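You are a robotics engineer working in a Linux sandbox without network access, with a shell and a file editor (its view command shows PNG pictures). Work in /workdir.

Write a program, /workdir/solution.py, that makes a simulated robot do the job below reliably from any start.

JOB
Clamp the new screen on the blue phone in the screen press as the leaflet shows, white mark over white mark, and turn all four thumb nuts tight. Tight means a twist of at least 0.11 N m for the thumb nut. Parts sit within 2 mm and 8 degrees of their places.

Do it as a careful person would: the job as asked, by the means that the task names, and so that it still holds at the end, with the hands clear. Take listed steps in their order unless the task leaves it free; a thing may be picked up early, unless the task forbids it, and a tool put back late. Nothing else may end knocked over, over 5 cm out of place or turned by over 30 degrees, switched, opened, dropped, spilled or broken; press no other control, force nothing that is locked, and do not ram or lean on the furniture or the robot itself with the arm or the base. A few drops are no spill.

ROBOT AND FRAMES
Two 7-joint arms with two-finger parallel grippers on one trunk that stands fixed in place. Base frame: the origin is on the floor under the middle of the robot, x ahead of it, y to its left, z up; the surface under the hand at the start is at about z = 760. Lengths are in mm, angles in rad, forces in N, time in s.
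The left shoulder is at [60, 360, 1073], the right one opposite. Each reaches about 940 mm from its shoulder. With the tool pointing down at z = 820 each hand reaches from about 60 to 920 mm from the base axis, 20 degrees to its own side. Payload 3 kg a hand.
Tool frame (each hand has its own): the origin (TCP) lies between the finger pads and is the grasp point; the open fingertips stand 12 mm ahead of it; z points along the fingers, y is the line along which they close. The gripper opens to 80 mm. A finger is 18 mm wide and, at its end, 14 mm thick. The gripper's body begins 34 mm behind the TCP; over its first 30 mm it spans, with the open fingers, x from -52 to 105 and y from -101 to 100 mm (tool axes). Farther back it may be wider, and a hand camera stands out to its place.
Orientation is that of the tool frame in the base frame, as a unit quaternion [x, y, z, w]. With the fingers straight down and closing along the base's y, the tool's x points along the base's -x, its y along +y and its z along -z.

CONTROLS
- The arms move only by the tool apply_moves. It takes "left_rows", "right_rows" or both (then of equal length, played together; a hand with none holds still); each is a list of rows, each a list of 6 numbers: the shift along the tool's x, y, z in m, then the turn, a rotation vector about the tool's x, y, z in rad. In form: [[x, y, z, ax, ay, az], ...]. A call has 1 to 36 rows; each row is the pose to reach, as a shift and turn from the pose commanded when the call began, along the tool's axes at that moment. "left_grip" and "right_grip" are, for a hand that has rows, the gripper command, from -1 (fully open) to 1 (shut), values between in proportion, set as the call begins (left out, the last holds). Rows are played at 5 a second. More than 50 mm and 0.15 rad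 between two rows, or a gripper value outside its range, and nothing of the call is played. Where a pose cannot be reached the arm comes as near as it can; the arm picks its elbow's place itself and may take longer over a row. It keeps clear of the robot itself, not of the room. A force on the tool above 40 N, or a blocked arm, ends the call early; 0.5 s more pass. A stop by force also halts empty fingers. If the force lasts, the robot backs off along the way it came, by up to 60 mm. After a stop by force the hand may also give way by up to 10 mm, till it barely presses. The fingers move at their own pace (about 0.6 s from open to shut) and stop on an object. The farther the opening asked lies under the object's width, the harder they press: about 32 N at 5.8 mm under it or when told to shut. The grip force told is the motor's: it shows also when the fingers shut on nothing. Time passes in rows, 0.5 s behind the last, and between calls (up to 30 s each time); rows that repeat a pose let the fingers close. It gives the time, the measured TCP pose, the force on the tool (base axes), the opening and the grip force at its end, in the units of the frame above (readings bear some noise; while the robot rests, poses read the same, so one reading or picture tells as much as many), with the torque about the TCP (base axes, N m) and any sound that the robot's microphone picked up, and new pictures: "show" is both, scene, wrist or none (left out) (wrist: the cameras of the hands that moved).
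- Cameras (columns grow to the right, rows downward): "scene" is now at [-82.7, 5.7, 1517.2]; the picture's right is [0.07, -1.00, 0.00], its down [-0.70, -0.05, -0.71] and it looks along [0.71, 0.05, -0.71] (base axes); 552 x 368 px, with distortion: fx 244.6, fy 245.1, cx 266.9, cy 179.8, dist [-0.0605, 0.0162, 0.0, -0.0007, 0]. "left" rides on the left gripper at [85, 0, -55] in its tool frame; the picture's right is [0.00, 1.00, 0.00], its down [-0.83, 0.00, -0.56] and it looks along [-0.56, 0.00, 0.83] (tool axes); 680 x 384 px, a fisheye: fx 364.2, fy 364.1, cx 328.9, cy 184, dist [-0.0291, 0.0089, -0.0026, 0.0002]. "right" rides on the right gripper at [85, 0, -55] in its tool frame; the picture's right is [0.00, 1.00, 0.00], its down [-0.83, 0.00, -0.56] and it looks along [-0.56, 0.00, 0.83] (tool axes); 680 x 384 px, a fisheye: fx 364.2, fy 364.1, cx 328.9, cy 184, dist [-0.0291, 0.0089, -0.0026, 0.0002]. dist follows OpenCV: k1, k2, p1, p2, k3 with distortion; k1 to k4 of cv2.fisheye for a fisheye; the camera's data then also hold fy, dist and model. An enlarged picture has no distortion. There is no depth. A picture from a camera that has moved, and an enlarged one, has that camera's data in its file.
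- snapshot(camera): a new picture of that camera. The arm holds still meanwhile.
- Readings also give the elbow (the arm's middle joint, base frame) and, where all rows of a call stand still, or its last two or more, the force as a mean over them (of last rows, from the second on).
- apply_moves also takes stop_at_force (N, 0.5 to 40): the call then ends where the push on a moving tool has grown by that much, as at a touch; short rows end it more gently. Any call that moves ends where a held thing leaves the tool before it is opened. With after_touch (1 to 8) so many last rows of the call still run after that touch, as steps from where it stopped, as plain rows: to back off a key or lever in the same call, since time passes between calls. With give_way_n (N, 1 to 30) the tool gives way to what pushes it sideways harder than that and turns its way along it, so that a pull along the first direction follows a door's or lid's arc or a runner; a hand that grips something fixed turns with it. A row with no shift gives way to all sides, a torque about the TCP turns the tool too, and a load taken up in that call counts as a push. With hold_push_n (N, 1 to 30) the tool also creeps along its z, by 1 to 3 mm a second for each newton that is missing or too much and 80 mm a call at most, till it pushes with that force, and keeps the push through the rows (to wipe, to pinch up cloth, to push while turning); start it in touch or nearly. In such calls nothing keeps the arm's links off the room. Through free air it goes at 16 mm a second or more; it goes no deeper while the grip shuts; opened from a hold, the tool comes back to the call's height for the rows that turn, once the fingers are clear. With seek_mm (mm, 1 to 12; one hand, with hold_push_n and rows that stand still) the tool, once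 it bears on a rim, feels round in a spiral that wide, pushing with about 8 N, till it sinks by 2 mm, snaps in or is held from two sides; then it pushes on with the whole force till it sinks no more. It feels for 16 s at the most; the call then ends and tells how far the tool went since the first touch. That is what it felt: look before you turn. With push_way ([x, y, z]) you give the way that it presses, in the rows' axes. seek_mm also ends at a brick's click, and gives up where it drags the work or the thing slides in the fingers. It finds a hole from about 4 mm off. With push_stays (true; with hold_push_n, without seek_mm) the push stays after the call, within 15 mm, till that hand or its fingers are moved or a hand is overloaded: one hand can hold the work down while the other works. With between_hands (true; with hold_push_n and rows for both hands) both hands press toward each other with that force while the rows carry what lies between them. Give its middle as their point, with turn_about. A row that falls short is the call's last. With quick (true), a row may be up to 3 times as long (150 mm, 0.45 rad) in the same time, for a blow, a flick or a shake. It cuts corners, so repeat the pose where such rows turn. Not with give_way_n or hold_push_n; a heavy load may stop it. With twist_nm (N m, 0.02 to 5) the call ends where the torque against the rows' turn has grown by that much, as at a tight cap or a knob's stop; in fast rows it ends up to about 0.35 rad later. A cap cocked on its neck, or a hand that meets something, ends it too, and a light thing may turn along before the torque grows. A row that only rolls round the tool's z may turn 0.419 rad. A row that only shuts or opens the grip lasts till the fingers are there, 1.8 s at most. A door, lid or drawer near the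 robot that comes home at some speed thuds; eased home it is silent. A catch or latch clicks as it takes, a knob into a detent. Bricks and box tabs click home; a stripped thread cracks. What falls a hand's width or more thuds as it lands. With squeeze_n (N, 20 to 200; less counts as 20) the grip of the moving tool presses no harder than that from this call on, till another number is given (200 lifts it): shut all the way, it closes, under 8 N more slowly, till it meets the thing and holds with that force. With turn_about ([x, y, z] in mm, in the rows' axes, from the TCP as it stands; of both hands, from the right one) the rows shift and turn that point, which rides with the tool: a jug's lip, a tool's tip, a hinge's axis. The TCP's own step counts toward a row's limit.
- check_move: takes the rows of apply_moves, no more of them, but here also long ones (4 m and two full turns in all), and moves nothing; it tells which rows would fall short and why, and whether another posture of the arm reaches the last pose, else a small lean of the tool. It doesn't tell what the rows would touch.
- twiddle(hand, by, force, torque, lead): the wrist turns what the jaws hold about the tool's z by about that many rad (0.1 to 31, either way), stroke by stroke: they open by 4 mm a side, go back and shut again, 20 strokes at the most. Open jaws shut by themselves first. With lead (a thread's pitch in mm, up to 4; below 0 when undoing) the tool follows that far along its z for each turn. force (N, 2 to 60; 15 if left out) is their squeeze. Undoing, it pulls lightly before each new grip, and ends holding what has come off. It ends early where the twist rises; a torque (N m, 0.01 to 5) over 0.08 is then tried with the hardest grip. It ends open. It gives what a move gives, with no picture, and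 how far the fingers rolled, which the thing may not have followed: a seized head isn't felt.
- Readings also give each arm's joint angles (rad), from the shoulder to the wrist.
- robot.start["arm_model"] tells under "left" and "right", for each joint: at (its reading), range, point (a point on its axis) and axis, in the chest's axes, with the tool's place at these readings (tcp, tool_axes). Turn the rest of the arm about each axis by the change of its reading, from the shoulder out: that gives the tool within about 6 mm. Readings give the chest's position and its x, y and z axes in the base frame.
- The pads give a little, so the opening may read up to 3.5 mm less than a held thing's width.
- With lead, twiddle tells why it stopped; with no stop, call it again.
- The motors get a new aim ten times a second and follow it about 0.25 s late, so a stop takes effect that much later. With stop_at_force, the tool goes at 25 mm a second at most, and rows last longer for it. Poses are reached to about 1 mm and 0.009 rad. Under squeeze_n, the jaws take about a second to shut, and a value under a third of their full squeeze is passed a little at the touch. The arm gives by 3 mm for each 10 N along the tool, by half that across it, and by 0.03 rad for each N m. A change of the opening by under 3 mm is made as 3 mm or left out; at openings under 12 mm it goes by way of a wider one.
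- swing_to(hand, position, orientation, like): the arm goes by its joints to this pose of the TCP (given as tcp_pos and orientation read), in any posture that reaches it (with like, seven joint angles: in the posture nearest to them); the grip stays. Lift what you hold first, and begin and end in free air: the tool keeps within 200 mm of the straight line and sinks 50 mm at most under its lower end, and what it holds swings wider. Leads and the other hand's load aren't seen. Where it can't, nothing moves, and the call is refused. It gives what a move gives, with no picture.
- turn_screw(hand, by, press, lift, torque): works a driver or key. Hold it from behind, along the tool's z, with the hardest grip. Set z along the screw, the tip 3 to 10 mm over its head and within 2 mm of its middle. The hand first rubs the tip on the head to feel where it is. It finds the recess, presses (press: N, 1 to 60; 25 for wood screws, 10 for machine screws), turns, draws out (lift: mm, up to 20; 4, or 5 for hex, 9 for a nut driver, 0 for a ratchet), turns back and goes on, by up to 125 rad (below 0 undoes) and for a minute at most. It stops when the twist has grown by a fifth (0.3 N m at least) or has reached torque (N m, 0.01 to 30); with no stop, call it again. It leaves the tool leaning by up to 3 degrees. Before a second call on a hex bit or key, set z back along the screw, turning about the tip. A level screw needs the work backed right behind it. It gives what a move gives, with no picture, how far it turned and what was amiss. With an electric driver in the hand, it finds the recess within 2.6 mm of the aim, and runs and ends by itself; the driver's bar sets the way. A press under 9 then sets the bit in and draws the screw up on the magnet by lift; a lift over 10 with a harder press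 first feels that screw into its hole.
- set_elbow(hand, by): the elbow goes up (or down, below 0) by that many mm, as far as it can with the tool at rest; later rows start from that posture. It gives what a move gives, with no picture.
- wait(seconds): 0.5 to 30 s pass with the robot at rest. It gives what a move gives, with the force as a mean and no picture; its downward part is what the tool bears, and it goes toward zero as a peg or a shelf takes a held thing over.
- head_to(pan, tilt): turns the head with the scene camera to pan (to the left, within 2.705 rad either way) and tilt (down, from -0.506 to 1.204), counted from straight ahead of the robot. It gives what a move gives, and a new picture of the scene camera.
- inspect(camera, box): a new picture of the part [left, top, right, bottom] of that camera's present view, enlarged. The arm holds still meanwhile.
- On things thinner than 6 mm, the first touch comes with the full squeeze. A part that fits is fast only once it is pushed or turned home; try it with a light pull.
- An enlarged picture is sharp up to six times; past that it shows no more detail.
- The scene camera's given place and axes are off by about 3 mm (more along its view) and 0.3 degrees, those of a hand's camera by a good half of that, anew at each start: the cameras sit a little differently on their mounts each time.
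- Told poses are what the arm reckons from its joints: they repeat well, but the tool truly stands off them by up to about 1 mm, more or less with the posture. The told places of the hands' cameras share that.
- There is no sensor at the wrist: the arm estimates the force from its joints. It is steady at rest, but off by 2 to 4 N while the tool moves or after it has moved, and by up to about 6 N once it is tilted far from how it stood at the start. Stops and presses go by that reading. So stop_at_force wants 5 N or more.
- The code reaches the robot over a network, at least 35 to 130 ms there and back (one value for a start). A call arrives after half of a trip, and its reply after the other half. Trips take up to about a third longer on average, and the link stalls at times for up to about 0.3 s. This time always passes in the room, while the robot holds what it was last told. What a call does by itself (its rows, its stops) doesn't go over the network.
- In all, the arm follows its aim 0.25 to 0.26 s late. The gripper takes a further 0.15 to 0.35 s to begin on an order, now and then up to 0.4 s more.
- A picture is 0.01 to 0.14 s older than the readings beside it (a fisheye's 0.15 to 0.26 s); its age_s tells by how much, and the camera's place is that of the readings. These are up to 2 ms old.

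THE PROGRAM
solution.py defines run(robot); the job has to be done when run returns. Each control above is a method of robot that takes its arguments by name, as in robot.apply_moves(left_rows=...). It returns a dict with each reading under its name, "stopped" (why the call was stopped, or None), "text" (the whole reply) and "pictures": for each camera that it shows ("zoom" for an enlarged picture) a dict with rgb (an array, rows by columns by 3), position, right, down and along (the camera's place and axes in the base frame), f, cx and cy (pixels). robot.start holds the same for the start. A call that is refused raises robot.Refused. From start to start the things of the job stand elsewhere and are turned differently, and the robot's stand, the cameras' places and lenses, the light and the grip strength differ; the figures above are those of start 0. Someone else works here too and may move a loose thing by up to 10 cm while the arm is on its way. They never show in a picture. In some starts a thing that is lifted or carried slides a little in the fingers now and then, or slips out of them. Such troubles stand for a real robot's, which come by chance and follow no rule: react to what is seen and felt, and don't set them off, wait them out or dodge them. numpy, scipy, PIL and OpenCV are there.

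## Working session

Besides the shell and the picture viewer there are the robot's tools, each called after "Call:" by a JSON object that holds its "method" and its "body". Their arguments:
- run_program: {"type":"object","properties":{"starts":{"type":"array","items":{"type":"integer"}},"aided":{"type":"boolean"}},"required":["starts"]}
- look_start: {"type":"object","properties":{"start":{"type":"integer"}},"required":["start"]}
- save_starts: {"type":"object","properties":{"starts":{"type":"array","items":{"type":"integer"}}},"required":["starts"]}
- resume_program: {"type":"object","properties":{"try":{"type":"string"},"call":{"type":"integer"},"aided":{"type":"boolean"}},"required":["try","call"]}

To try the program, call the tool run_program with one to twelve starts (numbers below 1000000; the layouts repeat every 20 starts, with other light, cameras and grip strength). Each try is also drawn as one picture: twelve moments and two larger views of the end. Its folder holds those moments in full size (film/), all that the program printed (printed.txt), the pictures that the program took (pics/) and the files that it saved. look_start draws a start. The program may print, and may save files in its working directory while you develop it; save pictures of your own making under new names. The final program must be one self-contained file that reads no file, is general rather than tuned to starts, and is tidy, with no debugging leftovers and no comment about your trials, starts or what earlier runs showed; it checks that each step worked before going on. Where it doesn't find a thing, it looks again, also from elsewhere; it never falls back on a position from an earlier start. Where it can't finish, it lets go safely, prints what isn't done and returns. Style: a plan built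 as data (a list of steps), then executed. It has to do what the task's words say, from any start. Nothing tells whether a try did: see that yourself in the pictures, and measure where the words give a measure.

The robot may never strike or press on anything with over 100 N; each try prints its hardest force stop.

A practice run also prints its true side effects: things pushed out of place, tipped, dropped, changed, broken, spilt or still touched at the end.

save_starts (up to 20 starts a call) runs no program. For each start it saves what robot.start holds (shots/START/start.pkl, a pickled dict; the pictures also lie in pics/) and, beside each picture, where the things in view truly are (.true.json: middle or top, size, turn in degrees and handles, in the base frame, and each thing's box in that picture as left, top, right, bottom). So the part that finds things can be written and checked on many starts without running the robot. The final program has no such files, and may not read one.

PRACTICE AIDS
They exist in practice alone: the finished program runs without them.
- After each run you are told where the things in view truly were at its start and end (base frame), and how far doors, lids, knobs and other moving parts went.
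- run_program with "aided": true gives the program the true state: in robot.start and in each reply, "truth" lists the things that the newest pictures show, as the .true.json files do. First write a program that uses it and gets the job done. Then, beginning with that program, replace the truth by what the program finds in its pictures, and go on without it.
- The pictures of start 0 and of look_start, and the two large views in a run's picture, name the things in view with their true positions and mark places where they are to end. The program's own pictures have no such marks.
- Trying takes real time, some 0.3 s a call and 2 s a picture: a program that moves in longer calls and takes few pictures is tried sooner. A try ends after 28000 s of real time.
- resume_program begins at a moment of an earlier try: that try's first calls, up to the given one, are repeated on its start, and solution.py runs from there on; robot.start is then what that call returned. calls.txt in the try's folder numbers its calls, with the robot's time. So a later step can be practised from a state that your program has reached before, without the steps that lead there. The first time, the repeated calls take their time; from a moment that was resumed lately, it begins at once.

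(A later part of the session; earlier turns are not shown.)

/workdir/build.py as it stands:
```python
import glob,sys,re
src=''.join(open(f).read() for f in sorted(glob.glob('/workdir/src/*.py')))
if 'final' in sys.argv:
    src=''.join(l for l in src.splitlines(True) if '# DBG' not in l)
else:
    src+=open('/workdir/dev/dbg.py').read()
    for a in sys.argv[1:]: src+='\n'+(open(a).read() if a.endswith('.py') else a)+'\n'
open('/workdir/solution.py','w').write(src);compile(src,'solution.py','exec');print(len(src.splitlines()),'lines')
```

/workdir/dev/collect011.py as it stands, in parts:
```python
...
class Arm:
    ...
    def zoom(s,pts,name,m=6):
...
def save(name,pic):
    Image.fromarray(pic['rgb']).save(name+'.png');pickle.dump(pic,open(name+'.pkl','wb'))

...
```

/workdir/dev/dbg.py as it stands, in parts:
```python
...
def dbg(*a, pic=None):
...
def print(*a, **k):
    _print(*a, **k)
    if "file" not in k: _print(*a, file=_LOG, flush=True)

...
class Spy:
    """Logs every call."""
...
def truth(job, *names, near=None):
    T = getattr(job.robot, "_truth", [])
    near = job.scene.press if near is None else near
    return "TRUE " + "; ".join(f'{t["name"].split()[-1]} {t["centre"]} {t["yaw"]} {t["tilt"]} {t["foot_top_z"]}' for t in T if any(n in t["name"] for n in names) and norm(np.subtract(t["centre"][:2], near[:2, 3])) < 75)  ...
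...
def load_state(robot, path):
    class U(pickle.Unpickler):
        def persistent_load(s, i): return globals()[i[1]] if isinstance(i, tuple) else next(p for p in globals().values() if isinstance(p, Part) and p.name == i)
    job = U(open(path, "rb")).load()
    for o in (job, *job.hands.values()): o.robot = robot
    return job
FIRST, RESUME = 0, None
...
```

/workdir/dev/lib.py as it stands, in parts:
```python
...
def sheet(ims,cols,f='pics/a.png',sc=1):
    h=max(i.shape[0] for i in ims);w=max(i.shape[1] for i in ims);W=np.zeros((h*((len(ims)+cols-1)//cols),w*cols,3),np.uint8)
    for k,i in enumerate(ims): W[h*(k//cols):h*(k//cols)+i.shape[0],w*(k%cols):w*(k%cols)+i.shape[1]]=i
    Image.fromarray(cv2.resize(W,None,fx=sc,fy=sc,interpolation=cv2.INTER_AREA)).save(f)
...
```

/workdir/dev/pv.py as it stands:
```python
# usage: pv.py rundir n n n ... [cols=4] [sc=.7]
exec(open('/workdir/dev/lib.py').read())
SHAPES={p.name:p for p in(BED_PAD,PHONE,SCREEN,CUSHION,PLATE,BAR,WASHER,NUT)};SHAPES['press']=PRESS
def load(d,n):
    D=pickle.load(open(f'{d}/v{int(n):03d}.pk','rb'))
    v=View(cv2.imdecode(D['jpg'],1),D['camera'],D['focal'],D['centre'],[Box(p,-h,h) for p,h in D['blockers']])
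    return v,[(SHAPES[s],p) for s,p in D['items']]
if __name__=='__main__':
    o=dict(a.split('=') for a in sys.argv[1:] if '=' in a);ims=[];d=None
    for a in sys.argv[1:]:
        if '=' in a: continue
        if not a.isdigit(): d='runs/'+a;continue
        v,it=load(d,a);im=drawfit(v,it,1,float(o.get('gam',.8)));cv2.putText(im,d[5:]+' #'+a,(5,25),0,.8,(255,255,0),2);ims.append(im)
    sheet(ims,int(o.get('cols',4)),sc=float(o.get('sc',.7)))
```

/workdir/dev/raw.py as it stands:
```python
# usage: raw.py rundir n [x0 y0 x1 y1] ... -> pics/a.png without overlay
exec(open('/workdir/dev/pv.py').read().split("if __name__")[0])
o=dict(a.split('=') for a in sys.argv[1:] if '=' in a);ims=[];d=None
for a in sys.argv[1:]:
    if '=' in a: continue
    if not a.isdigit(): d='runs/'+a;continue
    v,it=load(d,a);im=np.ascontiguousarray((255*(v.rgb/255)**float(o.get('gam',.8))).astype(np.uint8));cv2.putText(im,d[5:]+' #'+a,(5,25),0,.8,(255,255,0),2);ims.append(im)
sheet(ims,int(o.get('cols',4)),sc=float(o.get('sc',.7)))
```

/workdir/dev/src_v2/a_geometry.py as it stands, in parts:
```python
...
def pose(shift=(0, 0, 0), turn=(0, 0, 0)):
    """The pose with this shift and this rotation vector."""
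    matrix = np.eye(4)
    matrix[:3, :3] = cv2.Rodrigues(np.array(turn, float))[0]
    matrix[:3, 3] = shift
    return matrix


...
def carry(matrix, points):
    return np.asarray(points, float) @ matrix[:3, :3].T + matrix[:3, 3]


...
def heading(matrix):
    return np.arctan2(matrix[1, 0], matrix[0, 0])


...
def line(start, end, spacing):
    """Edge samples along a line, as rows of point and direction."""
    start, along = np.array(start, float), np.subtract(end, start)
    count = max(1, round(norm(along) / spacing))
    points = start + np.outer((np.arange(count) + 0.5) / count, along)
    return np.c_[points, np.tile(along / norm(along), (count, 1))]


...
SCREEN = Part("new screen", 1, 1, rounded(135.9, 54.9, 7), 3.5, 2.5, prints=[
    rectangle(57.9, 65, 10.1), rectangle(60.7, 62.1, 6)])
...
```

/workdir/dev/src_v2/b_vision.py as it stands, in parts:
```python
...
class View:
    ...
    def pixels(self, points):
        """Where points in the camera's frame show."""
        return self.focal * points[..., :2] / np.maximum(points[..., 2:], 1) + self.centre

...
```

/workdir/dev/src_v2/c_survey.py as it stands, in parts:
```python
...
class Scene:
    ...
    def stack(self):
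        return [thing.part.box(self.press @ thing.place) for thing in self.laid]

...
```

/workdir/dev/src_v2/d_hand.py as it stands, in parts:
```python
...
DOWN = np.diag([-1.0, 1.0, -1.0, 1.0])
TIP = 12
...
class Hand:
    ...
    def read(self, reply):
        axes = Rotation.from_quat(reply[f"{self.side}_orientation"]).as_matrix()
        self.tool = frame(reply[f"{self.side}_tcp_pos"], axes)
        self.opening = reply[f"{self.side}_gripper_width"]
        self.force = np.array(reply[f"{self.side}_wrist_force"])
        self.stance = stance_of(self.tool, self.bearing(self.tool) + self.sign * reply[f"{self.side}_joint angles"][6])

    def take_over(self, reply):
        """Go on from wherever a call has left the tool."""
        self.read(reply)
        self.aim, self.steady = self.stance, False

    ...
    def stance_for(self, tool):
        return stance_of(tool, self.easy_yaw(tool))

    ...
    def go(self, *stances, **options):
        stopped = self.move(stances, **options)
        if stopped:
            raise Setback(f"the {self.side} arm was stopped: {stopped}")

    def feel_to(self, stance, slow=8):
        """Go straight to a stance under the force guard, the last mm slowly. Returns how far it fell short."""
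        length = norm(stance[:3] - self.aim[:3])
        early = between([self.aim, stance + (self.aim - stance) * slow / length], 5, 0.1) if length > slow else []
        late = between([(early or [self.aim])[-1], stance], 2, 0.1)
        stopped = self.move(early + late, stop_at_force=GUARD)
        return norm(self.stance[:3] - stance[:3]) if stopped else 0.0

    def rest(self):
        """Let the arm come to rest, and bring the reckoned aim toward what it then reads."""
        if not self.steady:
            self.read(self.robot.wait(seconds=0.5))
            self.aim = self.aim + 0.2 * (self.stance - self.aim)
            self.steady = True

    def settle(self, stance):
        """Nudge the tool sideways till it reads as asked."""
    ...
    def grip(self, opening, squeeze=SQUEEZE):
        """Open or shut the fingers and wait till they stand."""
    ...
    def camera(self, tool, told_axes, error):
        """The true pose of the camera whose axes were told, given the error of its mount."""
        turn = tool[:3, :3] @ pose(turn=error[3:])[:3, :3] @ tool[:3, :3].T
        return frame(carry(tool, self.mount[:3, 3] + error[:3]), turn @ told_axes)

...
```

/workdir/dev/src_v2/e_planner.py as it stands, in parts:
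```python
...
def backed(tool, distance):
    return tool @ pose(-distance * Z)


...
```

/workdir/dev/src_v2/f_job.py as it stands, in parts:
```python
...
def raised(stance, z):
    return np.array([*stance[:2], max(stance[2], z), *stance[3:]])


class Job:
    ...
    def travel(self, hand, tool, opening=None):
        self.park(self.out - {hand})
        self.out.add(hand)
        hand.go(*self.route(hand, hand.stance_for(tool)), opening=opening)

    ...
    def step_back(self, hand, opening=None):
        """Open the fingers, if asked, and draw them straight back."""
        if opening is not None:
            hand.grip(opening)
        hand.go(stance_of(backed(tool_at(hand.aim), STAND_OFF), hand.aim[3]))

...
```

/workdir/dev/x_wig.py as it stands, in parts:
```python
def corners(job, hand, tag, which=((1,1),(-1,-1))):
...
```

```bash
cd /workdir && for s in 20 21 24 25 26 27 28 29 30 31; do echo "-- $s"; awk '/^== call/{f=1} f' runs/036_start$s/log.txt | grep -E "^  (grip|low|out|back)|^truth|corner" | sed 's/; press.*#/ #/' | cut -c1-200; done; python3 dev/raw.py 036_start21 $(grep corner runs/036_start21/log.txt | sed 's/.*#//') 036_start25 $(grep corner runs/036_start25/log.txt | sed 's/.*#//') 036_start26 $(grep corner runs/036_start26/log.txt | sed 's/.*#//') 036_start28 $(grep corner runs/036_start28/log.txt | sed 's/.*#//') cols=4 sc=0.55
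```

```text
-- 20
  grip [20.94  0.14 12.63] [179.6  -0.3  -0.2] 
  low [ 0.4  -0.13 -1.29] [-2.1  0.5  6.7] 
  out [ 0.7  -0.73 -1.29] [-8.9  0.5  9.3] 
  back [ 0.8  -0.83 -1.29] [-1.2 -1.1  8.4] 
truth TRUE phone [717.0, 40.0, 792.0] -90.0 0 [787.0, 796.0]; screen [718.0, 39.0, 797.0] -89.0 1 [795.0, 800.0] #21
corner 0 1 1 #24
-- 21
  grip [ 0.33 -0.64 12.86] [-177.5    0.3   -0.3] 
  low [ 0.79 -0.11 -0.91] [0.8 2.5 4.1] 
  out [ 1.99 -1.51 -1.41] [-3.9 -0.6  8.2] 
  back [ 1.39 -0.51 -1.51] [ 1.8 -1.5  4.7] 
truth TRUE phone [617.0, 90.0, 792.0] -90.0 0 [787.0, 796.0]; screen [618.0, 90.0, 797.0] -90.0 2 [794.0, 800.0] #18
corner 0 1 1 #21
corner 0 -1 -1 #22
-- 24
  grip [-0.56  0.12 12.7 ] [-178.3   -0.4    0.2] 
  low [ 0.28  0.21 -0.93] [0.1 4.4 7.5] 
  out [ 1.98 -0.49 -0.93] [-1.6  3.6 10.1] 
  back [ 1.78 -0.49 -1.13] [2.  2.7 9.5] 
truth TRUE phone [667.0, 90.0, 792.0] -90.0 0 [787.0, 796.0]; screen [668.0, 90.0, 797.0] -91.0 2 [794.0, 800.0] #16
corner 0 1 1 #19
corner 0 -1 -1 #20
-- 25
  grip [ 6.88  0.08 12.88] [-179.3   -0.1    0.4] 
  low [ 0.74 -0.   -0.81] [-1.7  2.4  9.4] 
  out [ 1.74 -0.9  -0.71] [-6.2  1.6  9.3] 
  back [ 1.34 -0.7  -0.71] [-0.2  0.3  8.7] 
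truth TRUE phone [618.0, 90.0, 792.0] -90.0 0 [787.0, 796.0]; screen [619.0, 90.0, 797.0] -90.0 2 [794.0, 800.0] #18
corner 0 1 1 #21
corner 0 -1 -1 #22
-- 26
  grip [ 0.01 -0.1  13.79] [-179.     0.1   -0. ] 
  low [ 0.82 -0.32 -1.93] [-2.  -0.4  4.5] 
  out [ 1.72 -0.62 -1.83] [-5.7  1.5  5.5] 
  back [ 1.02 -0.22 -2.13] [-3.2  1.8  6.5] 
truth TRUE phone [617.0, -10.0, 792.0] -90.0 0 [787.0, 796.0]; screen [619.0, -10.0, 797.0] -90.0 2 [794.0, 800.0] #16
corner 0 1 1 #19
corner 0 -1 -1 #20
-- 27
  grip [-0.19 -0.5  12.89] [-178.7   -0.1   -0.4] 
  low [ 0.46  0.21 -1.14] [ 0.3 -3.2  8.5] 
  out [ 1.06 -0.29 -1.34] [-7.1  0.8 12.1] 
  back [ 1.06 -0.29 -1.44] [-2.6  0.6 12.9] 
truth TRUE phone [567.0, 140.0, 792.0] -90.0 0 [787.0, 796.0]; screen [568.0, 140.0, 797.0] -90.0 1 [794.0, 800.0] #18
corner 0 1 1 #21
corner 0 -1 -1 #22
-- 28
  grip [-0.2   0.06 13.56] [-179.2    0.    -0.5] 
  low [ 0.29 -0.41 -1.17] [-1.2 -0.4  5.9] 
  out [ 0.99 -2.01 -2.17] [-3.9 -2.7  7. ] 
  back [ 0.39 -0.81 -2.17] [ 0.2 -2.6  5.9] 
truth TRUE phone [618.0, 90.0, 792.0] -90.0 0 [787.0, 796.0]; screen [618.0, 89.0, 797.0] -90.0 1 [794.0, 800.0] #16
corner 0 1 1 #19
corner 0 -1 -1 #20
-- 29
  grip [ 7.5   0.06 13.57] [-178.6   -0.1   -0.4] 
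  low [ 0.5  -0.63 -1.04] [-2.7  1.5  7.3] 
  out [ 1.2  -1.63 -1.54] [-5.4  0.9 10.9] 
  back [ 1.   -1.43 -1.64] [ 0.  -0.4  9. ] 
truth TRUE phone [518.0, 40.0, 792.0] -90.0 0 [787.0, 796.0]; screen [518.0, 39.0, 797.0] -90.0 1 [794.0, 800.0] #16
corner 0 1 1 #19
corner 0 -1 -1 #20
-- 30
  grip [-0.84 -0.26 12.94] [-178.2   -0.2   -0.5] 
  low [ 0.13 -0.52 -0.73] [-1.   0.6  6.6] 
  out [ 1.13 -1.92 -1.13] [-4.  -0.2  8.3] 
  back [ 1.03 -1.52 -1.13] [-0.3 -0.9  9.4] 
truth TRUE phone [517.0, -60.0, 792.0] -90.0 0 [787.0, 796.0]; screen [518.0, -61.0, 797.0] -90.0 1 [794.0, 800.0] #21
corner 0 1 1 #24
corner 0 -1 -1 #25
-- 31
  grip [ 0.59  0.11 13.99] [179.4   0.2   0.1] 
  low [ 0.38 -0.47 -2.02] [-1.9  1.5  7. ] 
  out [ 1.88 -0.87 -2.22] [-3.7  2.6  8.9] 
  back [ 1.38 -0.57 -2.02] [0.2 0.1 7.6] 
truth TRUE phone [617.0, -10.0, 792.0] -90.0 0 [787.0, 796.0]; screen [618.0, -10.0, 797.0] -90.0 2 [794.0, 800.0] #16
corner 0 1 1 #19
corner 0 -1 -1 #20
```

View /workdir/pics/a.png

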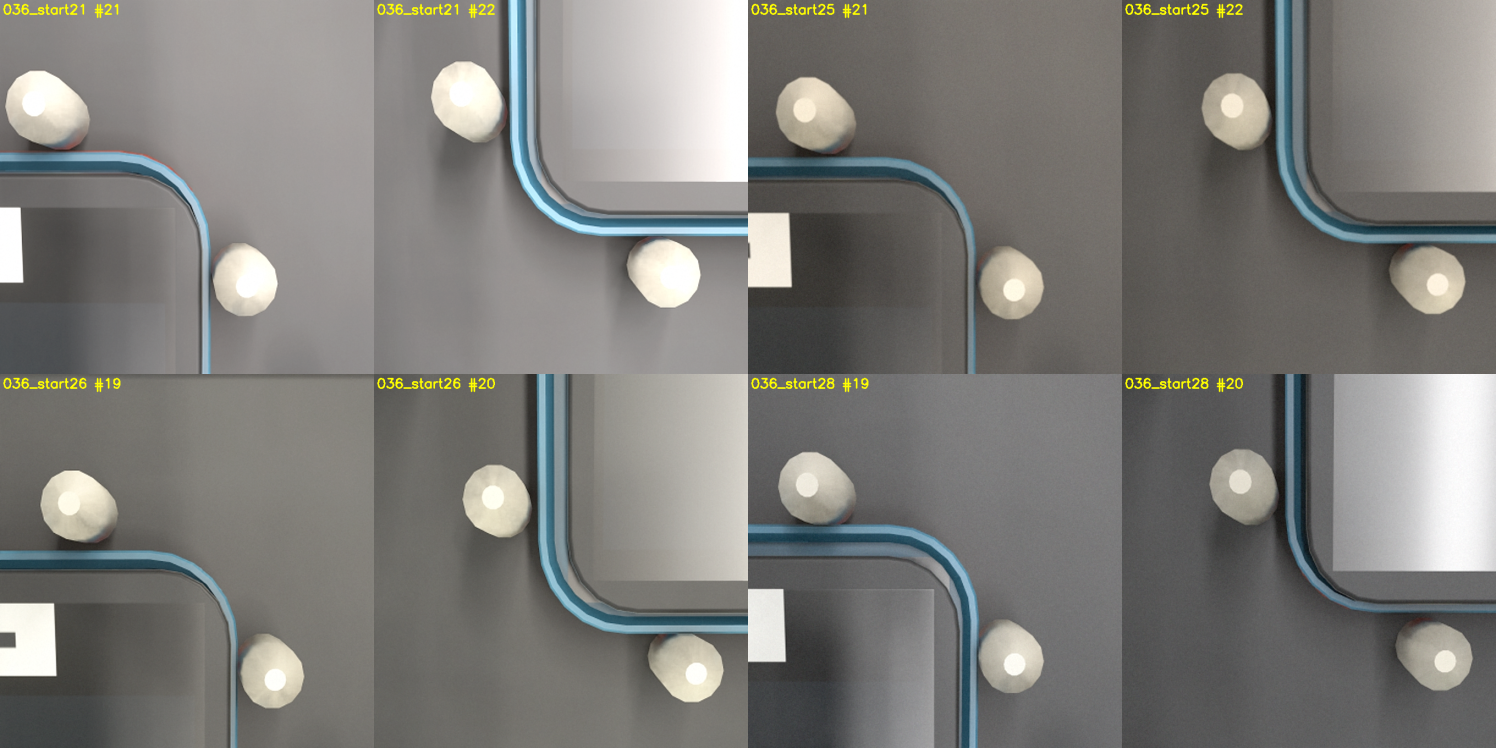

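```bash
cd /workdir && cat > dev/x_push.py <<'EOF'
exec(open("/workdir/dev/x_wig.py").read().split("def work_in")[0])
def shove(job, hand, shift, opening, tips=31.0):
    scene = job.scene
    tool = pose(carry(scene.press, (0, 0, tips + TIP)), (-hand.sign * np.pi / 2 + heading(scene.press)) * Z) @ DOWN
    job.travel(hand, backed(tool, 50), opening=66)
    goal = hand.stance_for(tool)
    hand.feel_to(goal); hand.settle(goal)
    hand.grip(opening)
    dbg("  at", (hand.stance - goal)[:3], hand.force, hand.opening)
    start = hand.aim.copy()
    hand.go(start + (*shift, 0, 0, 0, 0), step=0.5); hand.rest()
    dbg("  shoved", shift, (hand.stance - goal)[:3], hand.force)
    hand.grip(66)
    hand.go(start)
    job.step_back(hand)
    job.robot.snapshot(camera=hand.side)
    dbg(truth(job, "screen", "phone"))
    hand.go(raised(hand.aim, 880))
    corners(job, hand, 0)

def run(robot):
    robot = Spy(robot)
    job = load_state(robot, f"/workdir/runs/{RESUME}/state27.pk")
    for h in job.hands.values(): h.take_over(robot.start)
    job.scene.loose = [t for t in job.scene.loose if t.part is not SCREEN]
    hand = job.hands["left"]
    for shift, opening in MOVES:
        shove(job, hand, shift, opening)
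EOF
python3 - <<'EOF'
s=open('/workdir/dev/x_wig.py').read().split("def work_in")[0]
t=open('/workdir/dev/x_push.py').read().split("\n",1)[1]
open('/workdir/dev/x_push.py','w').write(s+t)
EOF
python3 build.py dev/x_push.py 'RESUME="036_start21"; MOVES=[((-3.5,0),58),((-5,0),58),((0,-2),0),((0,2),0)]'; tail -1 runs/036_start21/calls.txt
```

```text
1599 lines
143 180.4 s inspect
```

Call:
{"method": "resume_program", "body": {"try": "036_start21", "call": 143, "aided": true}}

```text
start 21: the program ran to its end; ended at 283 s after 93 calls; force stops 0; side effects: none; picture: runs/037_start21/film.png
truly, at the start (base frame, mm): bed pad middle [641.0, 285.0, 775.0], turned -90.0 degrees; screenless phone middle [555.0, 285.0, 771.0], turned -90.0 degrees; new screen middle [469.0, 285.0, 775.0], turned -90.0 degrees; cushion pad middle [641.0, -105.0, 775.0], turned -90.0 degrees; press plate middle [485.0, -89.0, 770.0], turned 23.0 degrees; clamp bar middle [466.0, 409.0, 771.0], turned -129.0 degrees; clamp bar middle [486.0, -251.0, 769.0], turned 116.0 degrees; thick washer middle [429.0, 180.0, 769.0], turned -164.0 degrees; thick washer middle [437.0, 139.0, 769.0], turned 10.0 degrees; thick washer middle [536.0, 133.0, 769.0], turned 163.0 degrees; thick washer middle [532.0, 93.0, 769.0], turned -59.0 degrees; thumb nut middle [500.0, 4.0, 773.0], turned 137.0 degrees; thumb nut middle [485.0, 171.0, 773.0], turned 35.0 degrees; thumb nut middle [471.0, 54.0, 773.0], turned 144.0 degrees; thumb nut middle [409.0, 2.0, 768.0], turned -107.0 degrees; job board middle [555.0, 90.0, 766.0], turned -90.0 degrees
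truly, at the end (base frame, mm): bed pad middle [617.0, 90.0, 784.0], turned -90.0 degrees; screenless phone middle [616.0, 91.0, 792.0], turned -90.0 degrees; new screen middle [617.0, 91.0, 797.0], turned -90.0 degrees; cushion pad middle [641.0, -105.0, 775.0], turned -90.0 degrees; press plate middle [485.0, -89.0, 770.0], turned 23.0 degrees; clamp bar middle [466.0, 409.0, 771.0], turned -129.0 degrees; clamp bar middle [486.0, -252.0, 769.0], turned 115.0 degrees; thick washer middle [429.0, 180.0, 769.0], turned -164.0 degrees; thick washer middle [437.0, 139.0, 769.0], turned 10.0 degrees; thick washer middle [536.0, 133.0, 769.0], turned 163.0 degrees; thick washer middle [532.0, 93.0, 769.0], turned -59.0 degrees; thumb nut middle [500.0, 4.0, 773.0], turned 137.0 degrees; thumb nut middle [485.0, 171.0, 773.0], turned 35.0 degrees; thumb nut middle [471.0, 54.0, 773.0], turned 144.0 degrees; thumb nut middle [409.0, 2.0, 768.0], turned -107.0 degrees; screen press middle [617.0, 90.0, 801.0], turned -90.0 degrees
truly, parts that move: picture frame strut turns from -88 (shut) to 0 (open) degrees: 0 at the start, 0 to 0 on the way, 0 at the end
```

```bash
cd /workdir && cat runs/037_start21/log.txt | cut -c1-220; python3 dev/raw.py 037_start21 1 3 5 7 2 4 6 8 cols=4 sc=0.55
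```

```text
  at [ 0.15  0.02 -0.4 ] [ 1.7  0.1 -0.3] 58.3 
  shoved (-3.5, 0) [-1.95  0.12  0.4 ] [ 5.9 -0.9 -2. ] 
TRUE phone [616.0, 90.0, 792.0] -90.0 0 [787.0, 796.0]; screen [617.0, 90.0, 797.0] -90.0 2 [794.0, 800.0]; press [617.0, 90.0, 801.0] -90.0 0 [766.0, 836.0] 
corner 0 1 1 #1
corner 0 -1 -1 #2
  at [-0.05  0.02 -0.5 ] [ 1.9 -0.1 -0.5] 57.8 
  shoved (-5, 0) [-2.65  0.02  0.8 ] [ 9.7  0.1 -0.7] 
TRUE phone [616.0, 90.0, 792.0] -90.0 0 [787.0, 796.0]; screen [617.0, 90.0, 797.0] -90.0 2 [794.0, 800.0]; press [617.0, 90.0, 801.0] -90.0 0 [766.0, 836.0] 
corner 0 1 1 #3
corner 0 -1 -1 #4
  at [0.35 0.12 0.  ] [ 1.9  1.4 -1. ] 54.2 
  shoved (0, -2) [ 0.55 -0.78 -0.1 ] [ 2.   3.2 -1.1] 
TRUE phone [616.0, 90.0, 792.0] -90.0 0 [787.0, 796.0]; screen [617.0, 90.0, 797.0] -90.0 2 [794.0, 800.0]; press [617.0, 90.0, 801.0] -90.0 0 [766.0, 836.0] 
corner 0 1 1 #5
corner 0 -1 -1 #6
  at [0.15 0.22 0.1 ] [1.4 0.  0.1] 54.2 
  shoved (0, 2) [0.35 1.42 0.1 ] [ 2.7 -2.4 -0.1] 
TRUE phone [616.0, 91.0, 792.0] -90.0 0 [787.0, 796.0]; screen [617.0, 91.0, 797.0] -90.0 2 [794.0, 800.0]; press [617.0, 90.0, 801.0] -90.0 0 [766.0, 836.0] 
corner 0 1 1 #7
corner 0 -1 -1 #8
```

View /workdir/pics/a.png

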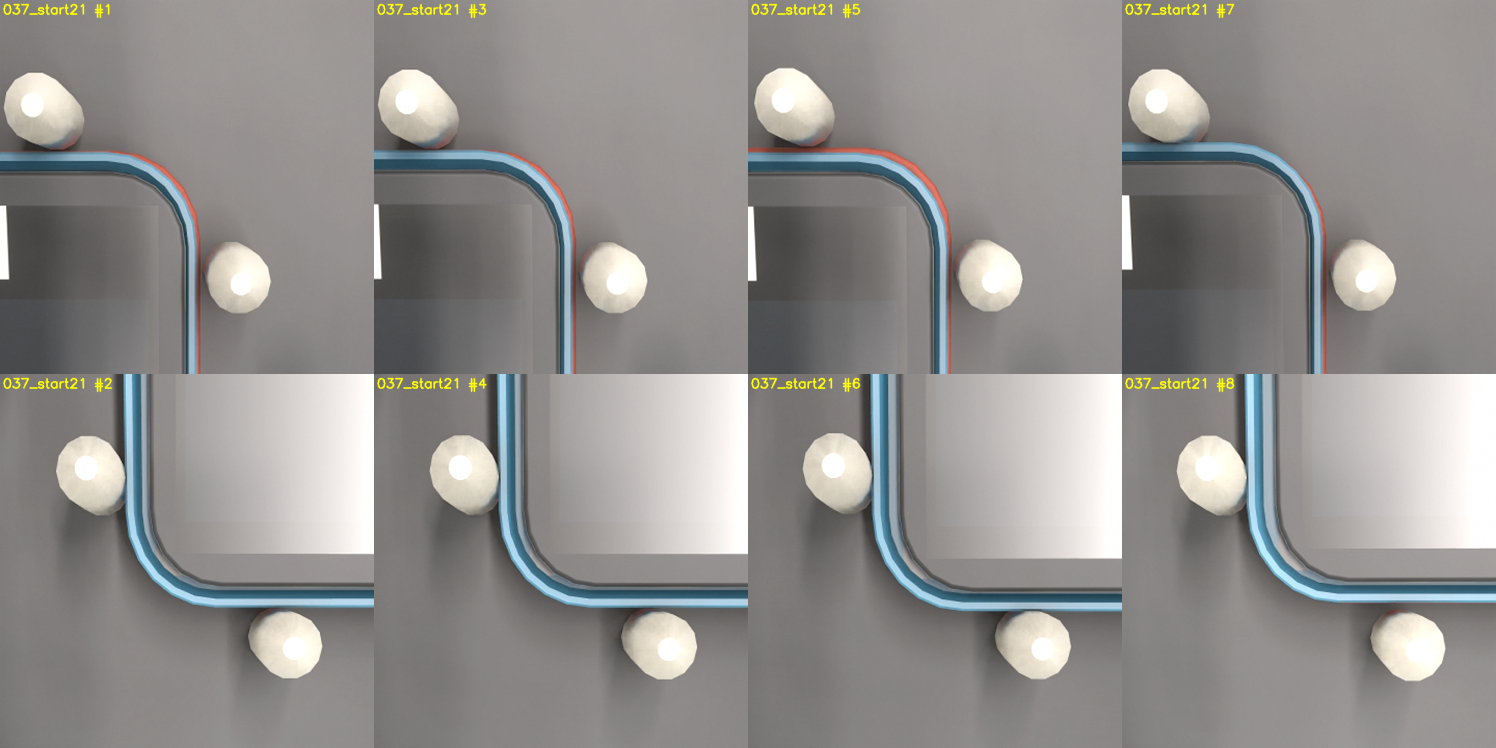

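```bash
cd /workdir && ls pics | head -50; python3 - <<'EOF'
import json
d=json.load(open('shots/0/pics/000_scene.true.json'))
print(type(d), d.keys() if isinstance(d,dict) else '')
T=d if isinstance(d,list) else d.get('things',d)
for t in T[16:]: print(t)
print(open('start0/pics/000_scene.json').read()[:1500])
EOF
ls runs/026_start40 | head -20; ls runs/026_start40/film
```

```text
a.png
b.png
c.png
scenes.png
<class 'dict'> dict_keys(['time_s', 'things'])
{"position": [-82.7, 5.7, 1517.2], "right": [0.0692, -0.9976, 0.0], "down": [-0.7035, -0.0488, -0.709], "along": [0.7073, 0.049, -0.7052], "f": 244.6, "cx": 266.9, "cy": 179.8, "fy": 245.1, "dist": [-0.0605, 0.0162, 0.0, -0.0007, 0], "model": "radial", "age_s": 0.017}
calls.txt
film
film.png
log.txt
pics
printed.txt
replies.txt
solution.py
state00.pk
state01.pk
state02.pk
state03.pk
state04.pk
state05.pk
state06.pk
state07.pk
state08.pk
state09.pk
state10.pk
state11.pk
00_0s.png
01_48s.png
02_79s.png
03_136s.png
04_195s.png
05_270s.png
06_340s.png
07_473s.png
08_799s.png
09_1052s.png
10_1257s.png
11_1425s.png
```

View /workdir/runs/037_start21/film.png

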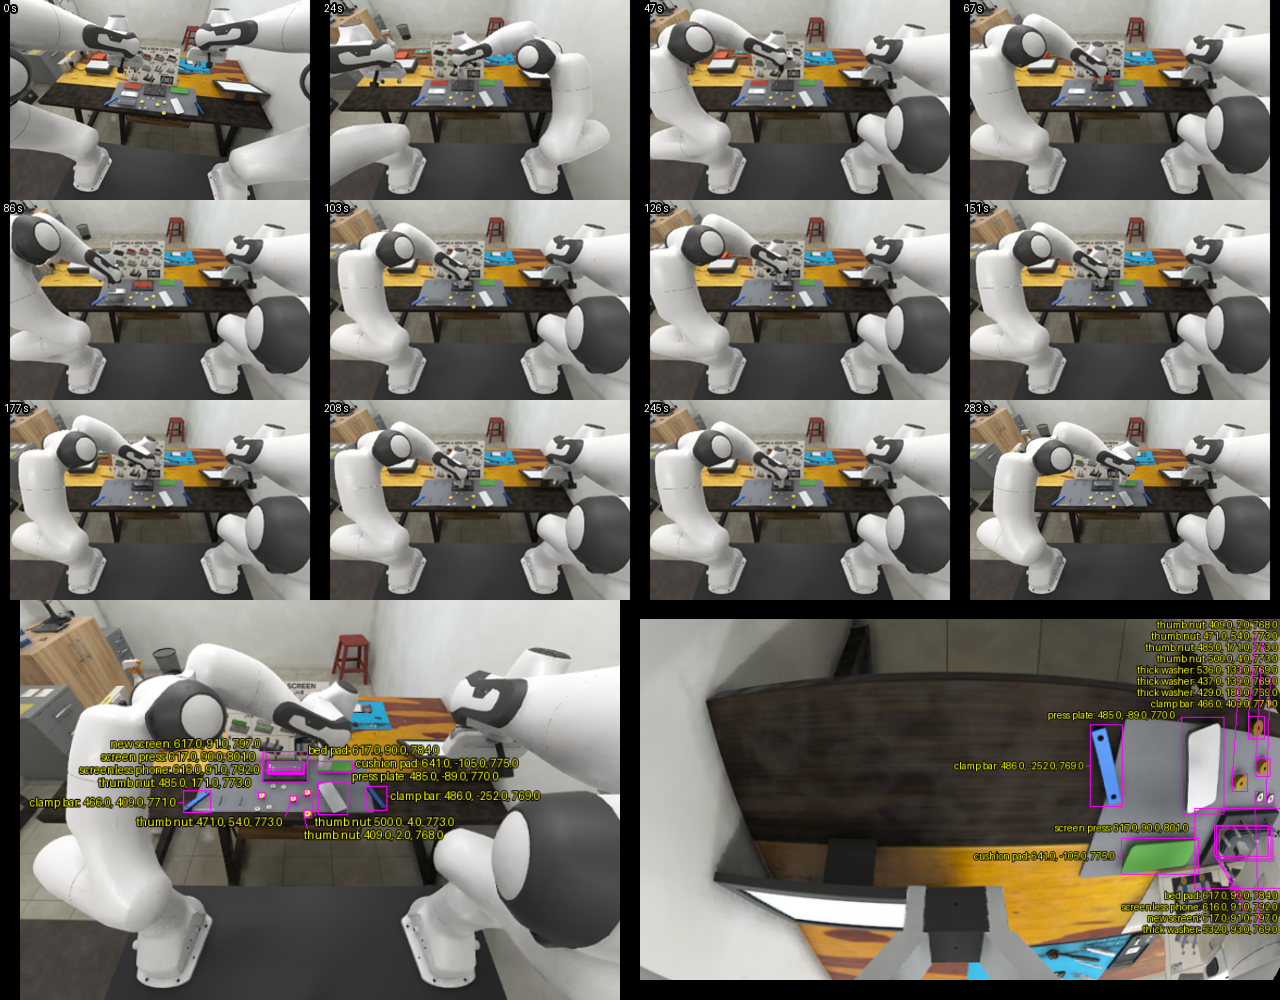

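```bash
cd /workdir && ls runs/002_start1/pics | head -30; ls runs/003_start2/pics | head -20; ls runs/002_start1
```

```text
000_left.json
000_left.png
000_right.json
000_right.png
000_scene.json
000_scene.png
000_left.json
000_left.png
000_right.json
000_right.png
000_scene.json
000_scene.png
001_zoom.json
001_zoom.png
003_left.json
003_left.png
004_zoom.json
004_zoom.png
005_zoom.json
005_zoom.png
006_left.json
006_left.png
008_zoom.json
008_zoom.png
009_left.json
009_left.png
pics
```

```bash
cd /workdir && python3 - <<'EOF'
from PIL import Image
import glob
fs=sorted(glob.glob('runs/00[3-6]_start2/pics/*zoom.png'))
print(len(fs))
W=Image.new('RGB',(1600,200*((len(fs)+7)//8)))
from PIL import ImageDraw
for i,f in enumerate(fs):
    im=Image.open(f); im.thumbnail((200,200)); ImageDraw.Draw(im).text((2,2),f[5:8]+f[-13:-9],fill='yellow'); W.paste(im,(200*(i%8),200*(i//8)))
W.save('pics/a.png')
EOF
```

```text
64
```

View /workdir/pics/a.png

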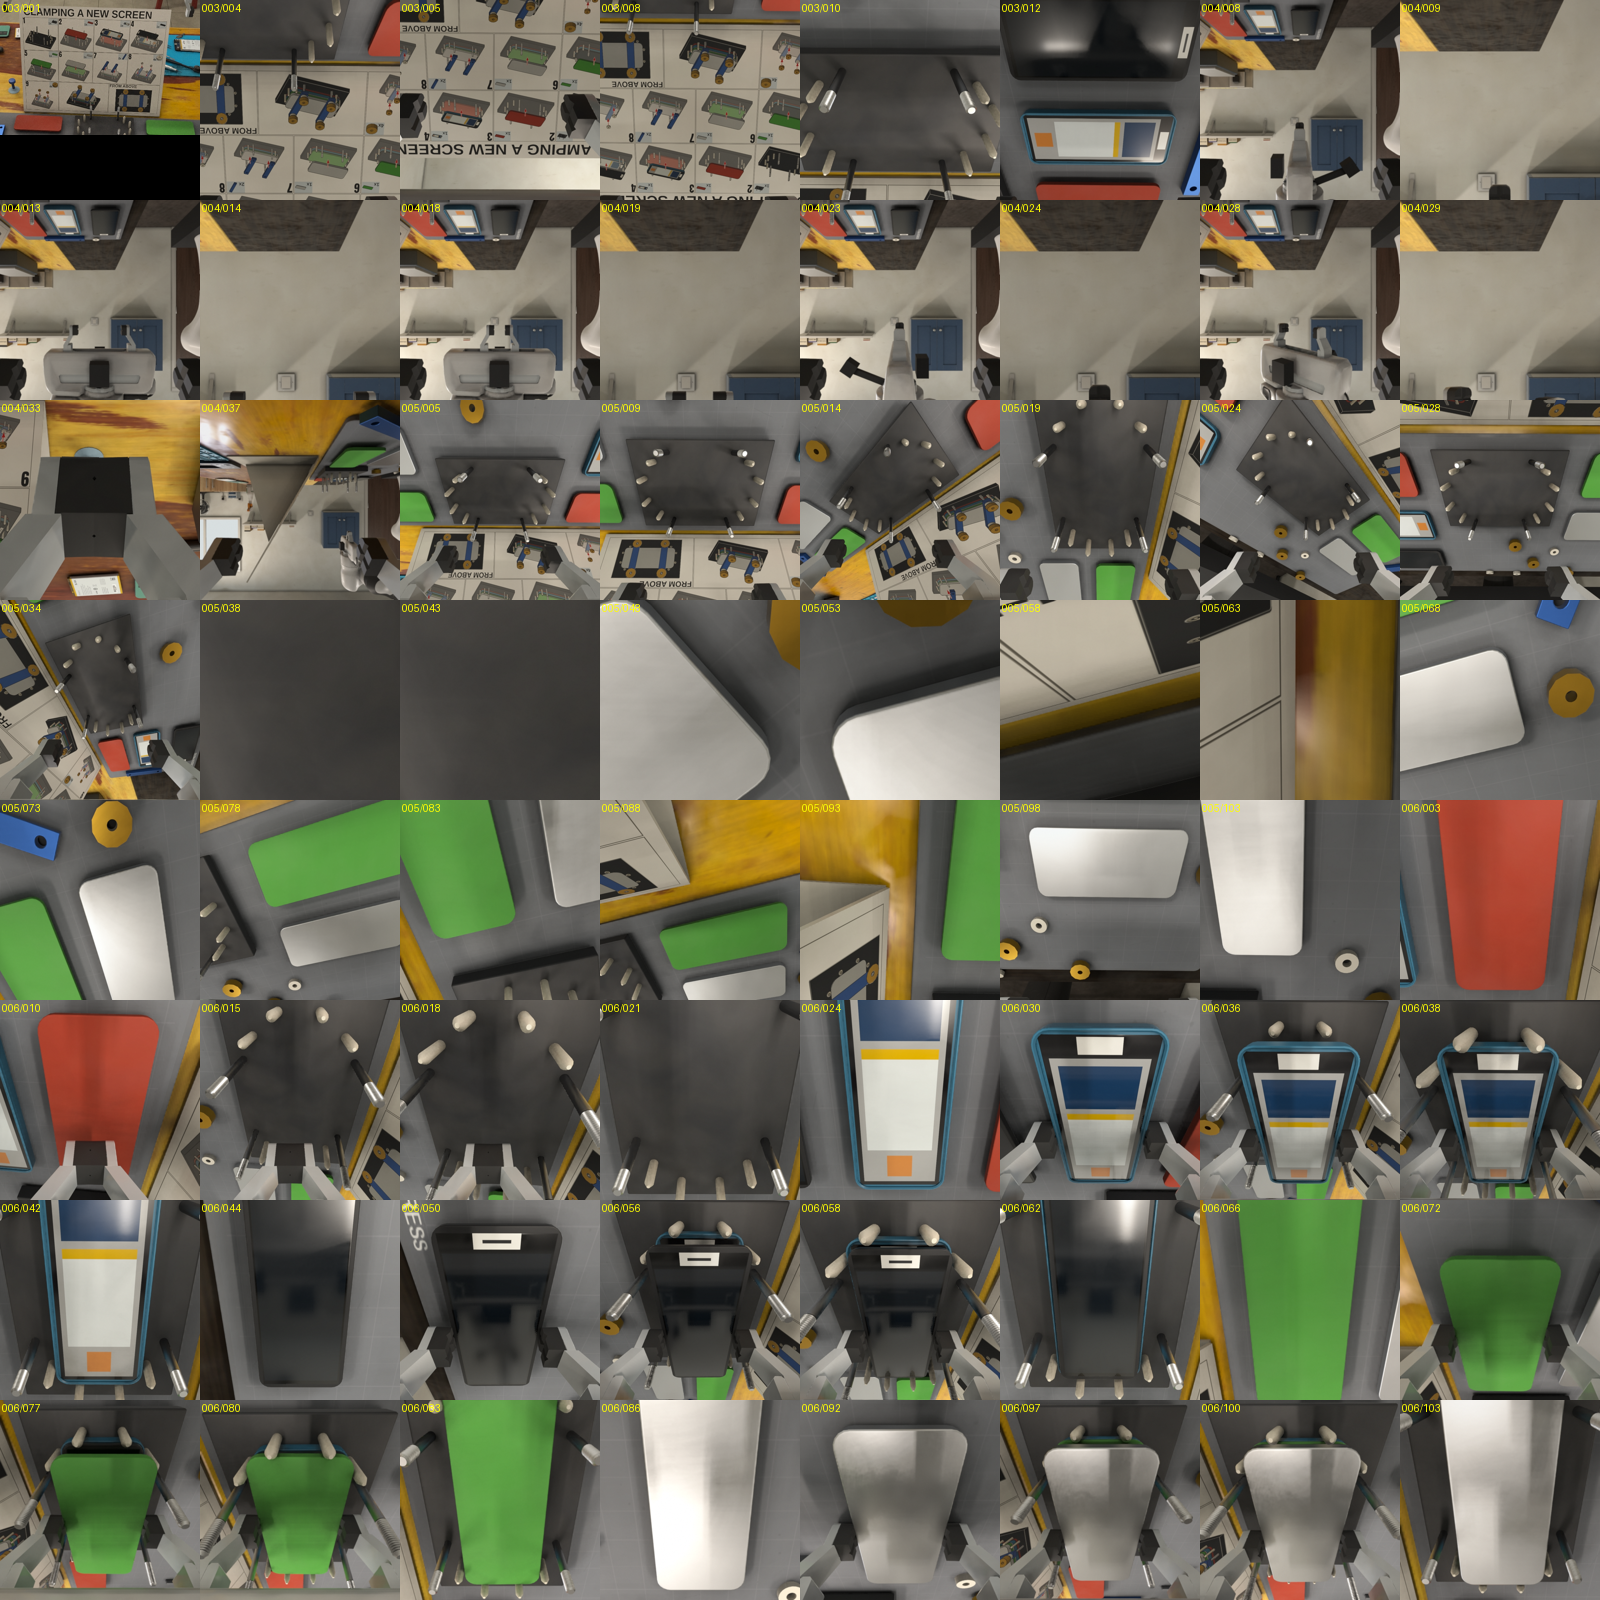

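```bash
cd /workdir && python3 - <<'EOF'
from PIL import Image
a=Image.open('runs/003_start2/pics/005_zoom.png').rotate(180); b=Image.open('runs/003_start2/pics/004_zoom.png').rotate(180)
c=Image.open('runs/006_start2/pics/030_zoom.png'); d=Image.open('runs/003_start2/pics/008_zoom.png').rotate(180)
print(a.size)
W=Image.new('RGB',(1360,1360)); W.paste(a,(0,0)); W.paste(b,(680,0)); W.paste(c,(0,680)); W.paste(d,(680,680)); W.save('pics/a.png')
EOF
```

```text
(680, 680)
```

View /workdir/pics/a.png

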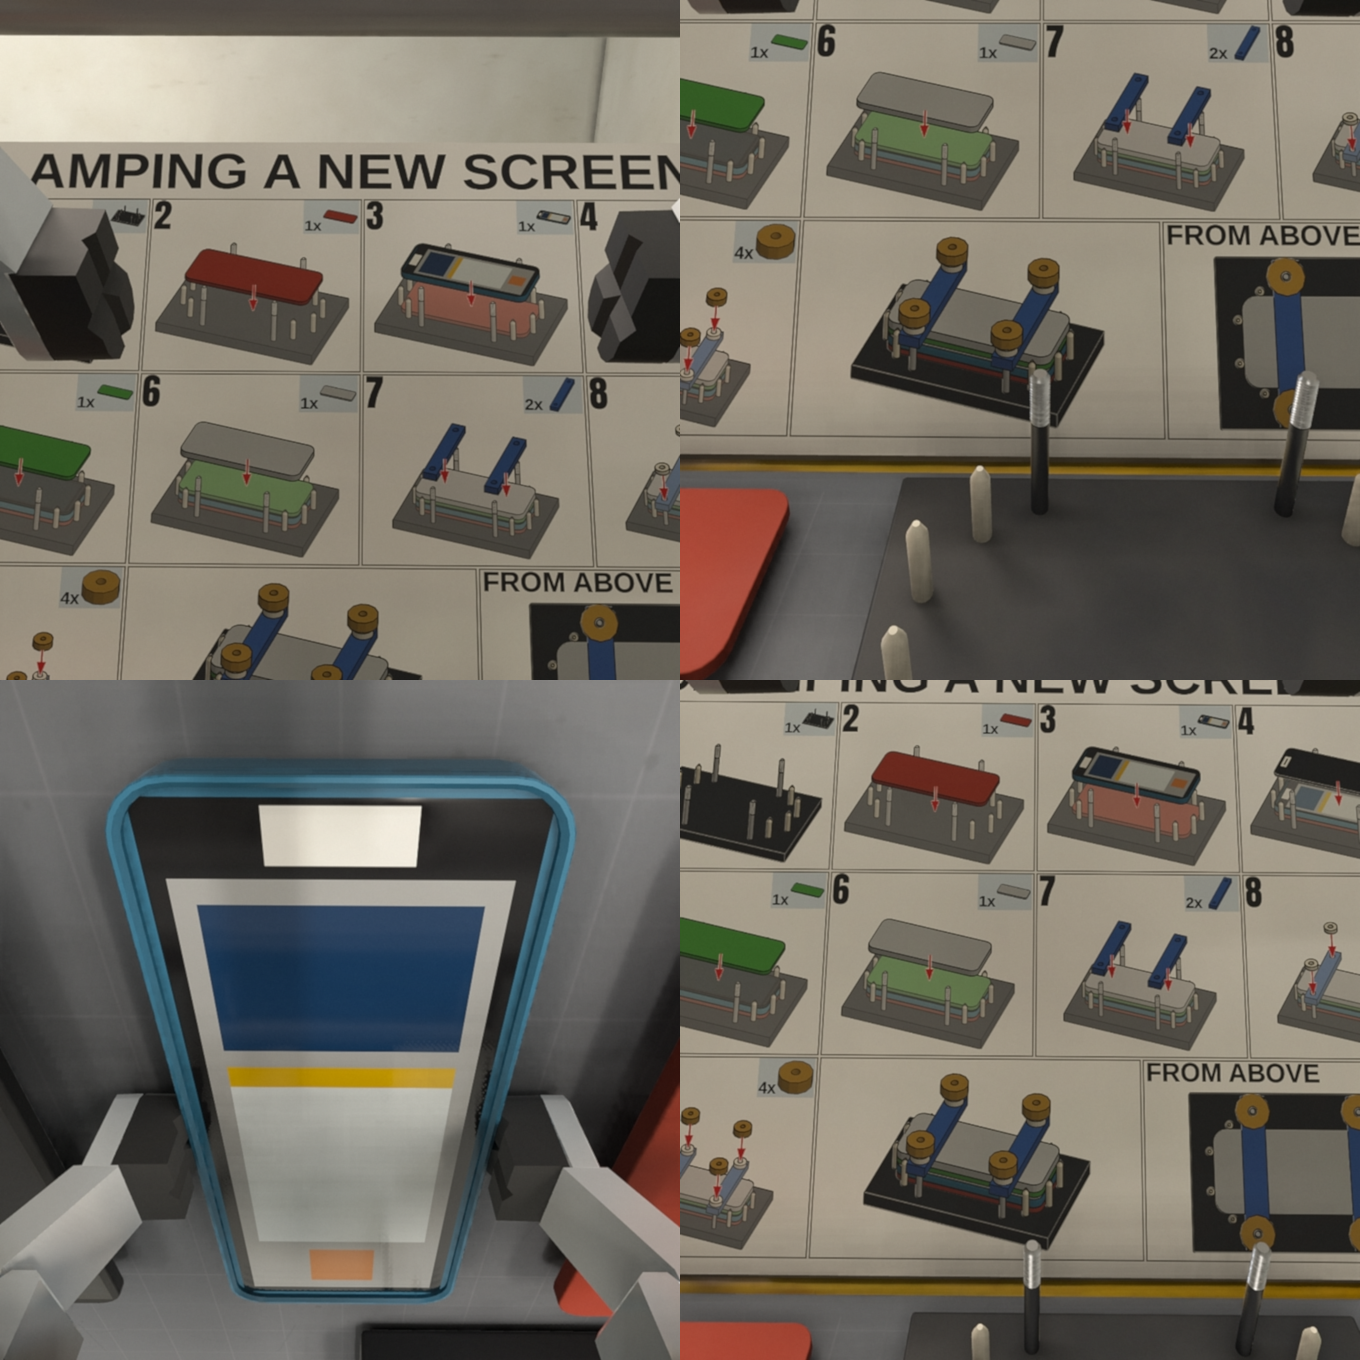

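```bash
cd /workdir && cat > dev/s6.py <<'EOF'
exec(open('/workdir/dev/pv.py').read().split("if __name__")[0])
ims=[]
for d,n,sx,sy in [('037_start21',3,1,1),('037_start21',4,-1,-1),('036_start28',19,1,1),('036_start28',20,-1,-1)]:
    v,it=load('/workdir/runs/'+d,str(n))
    P=it[0][1]
    xs,ys=np.meshgrid(np.arange(-7,7,.02)+sx*24,-np.arange(-7,7,.02)+sy*64.5,indexing='xy')
    g=np.stack([xs,ys,np.full_like(xs,30)],-1)
    at=v.pixels(carry(inv(v.camera)@P,g)).astype(np.float32)
    im=cv2.remap(v.rgb,at,None,cv2.INTER_CUBIC)
    im=np.ascontiguousarray((255*(im/255.)**.7).astype(np.uint8))
    for k in range(15):
        cv2.line(im,(50*k,330),(50*k,345),(255,255,0),1); cv2.line(im,(330,50*k),(345,50*k),(255,255,0),1)
    print(d,n,carry(inv(P),v.camera[:3,3]))
    ims.append(im)
sheet(ims,2,sc=1)
EOF
python3 dev/s6.py
```

```text
037_start21 3 [ 26.72  64.42 178.26]
037_start21 4 [-25.39 -66.81 177.87]
036_start28 19 [ 25.72  67.12 179.1 ]
036_start28 20 [-26.77 -65.11 179.21]
```

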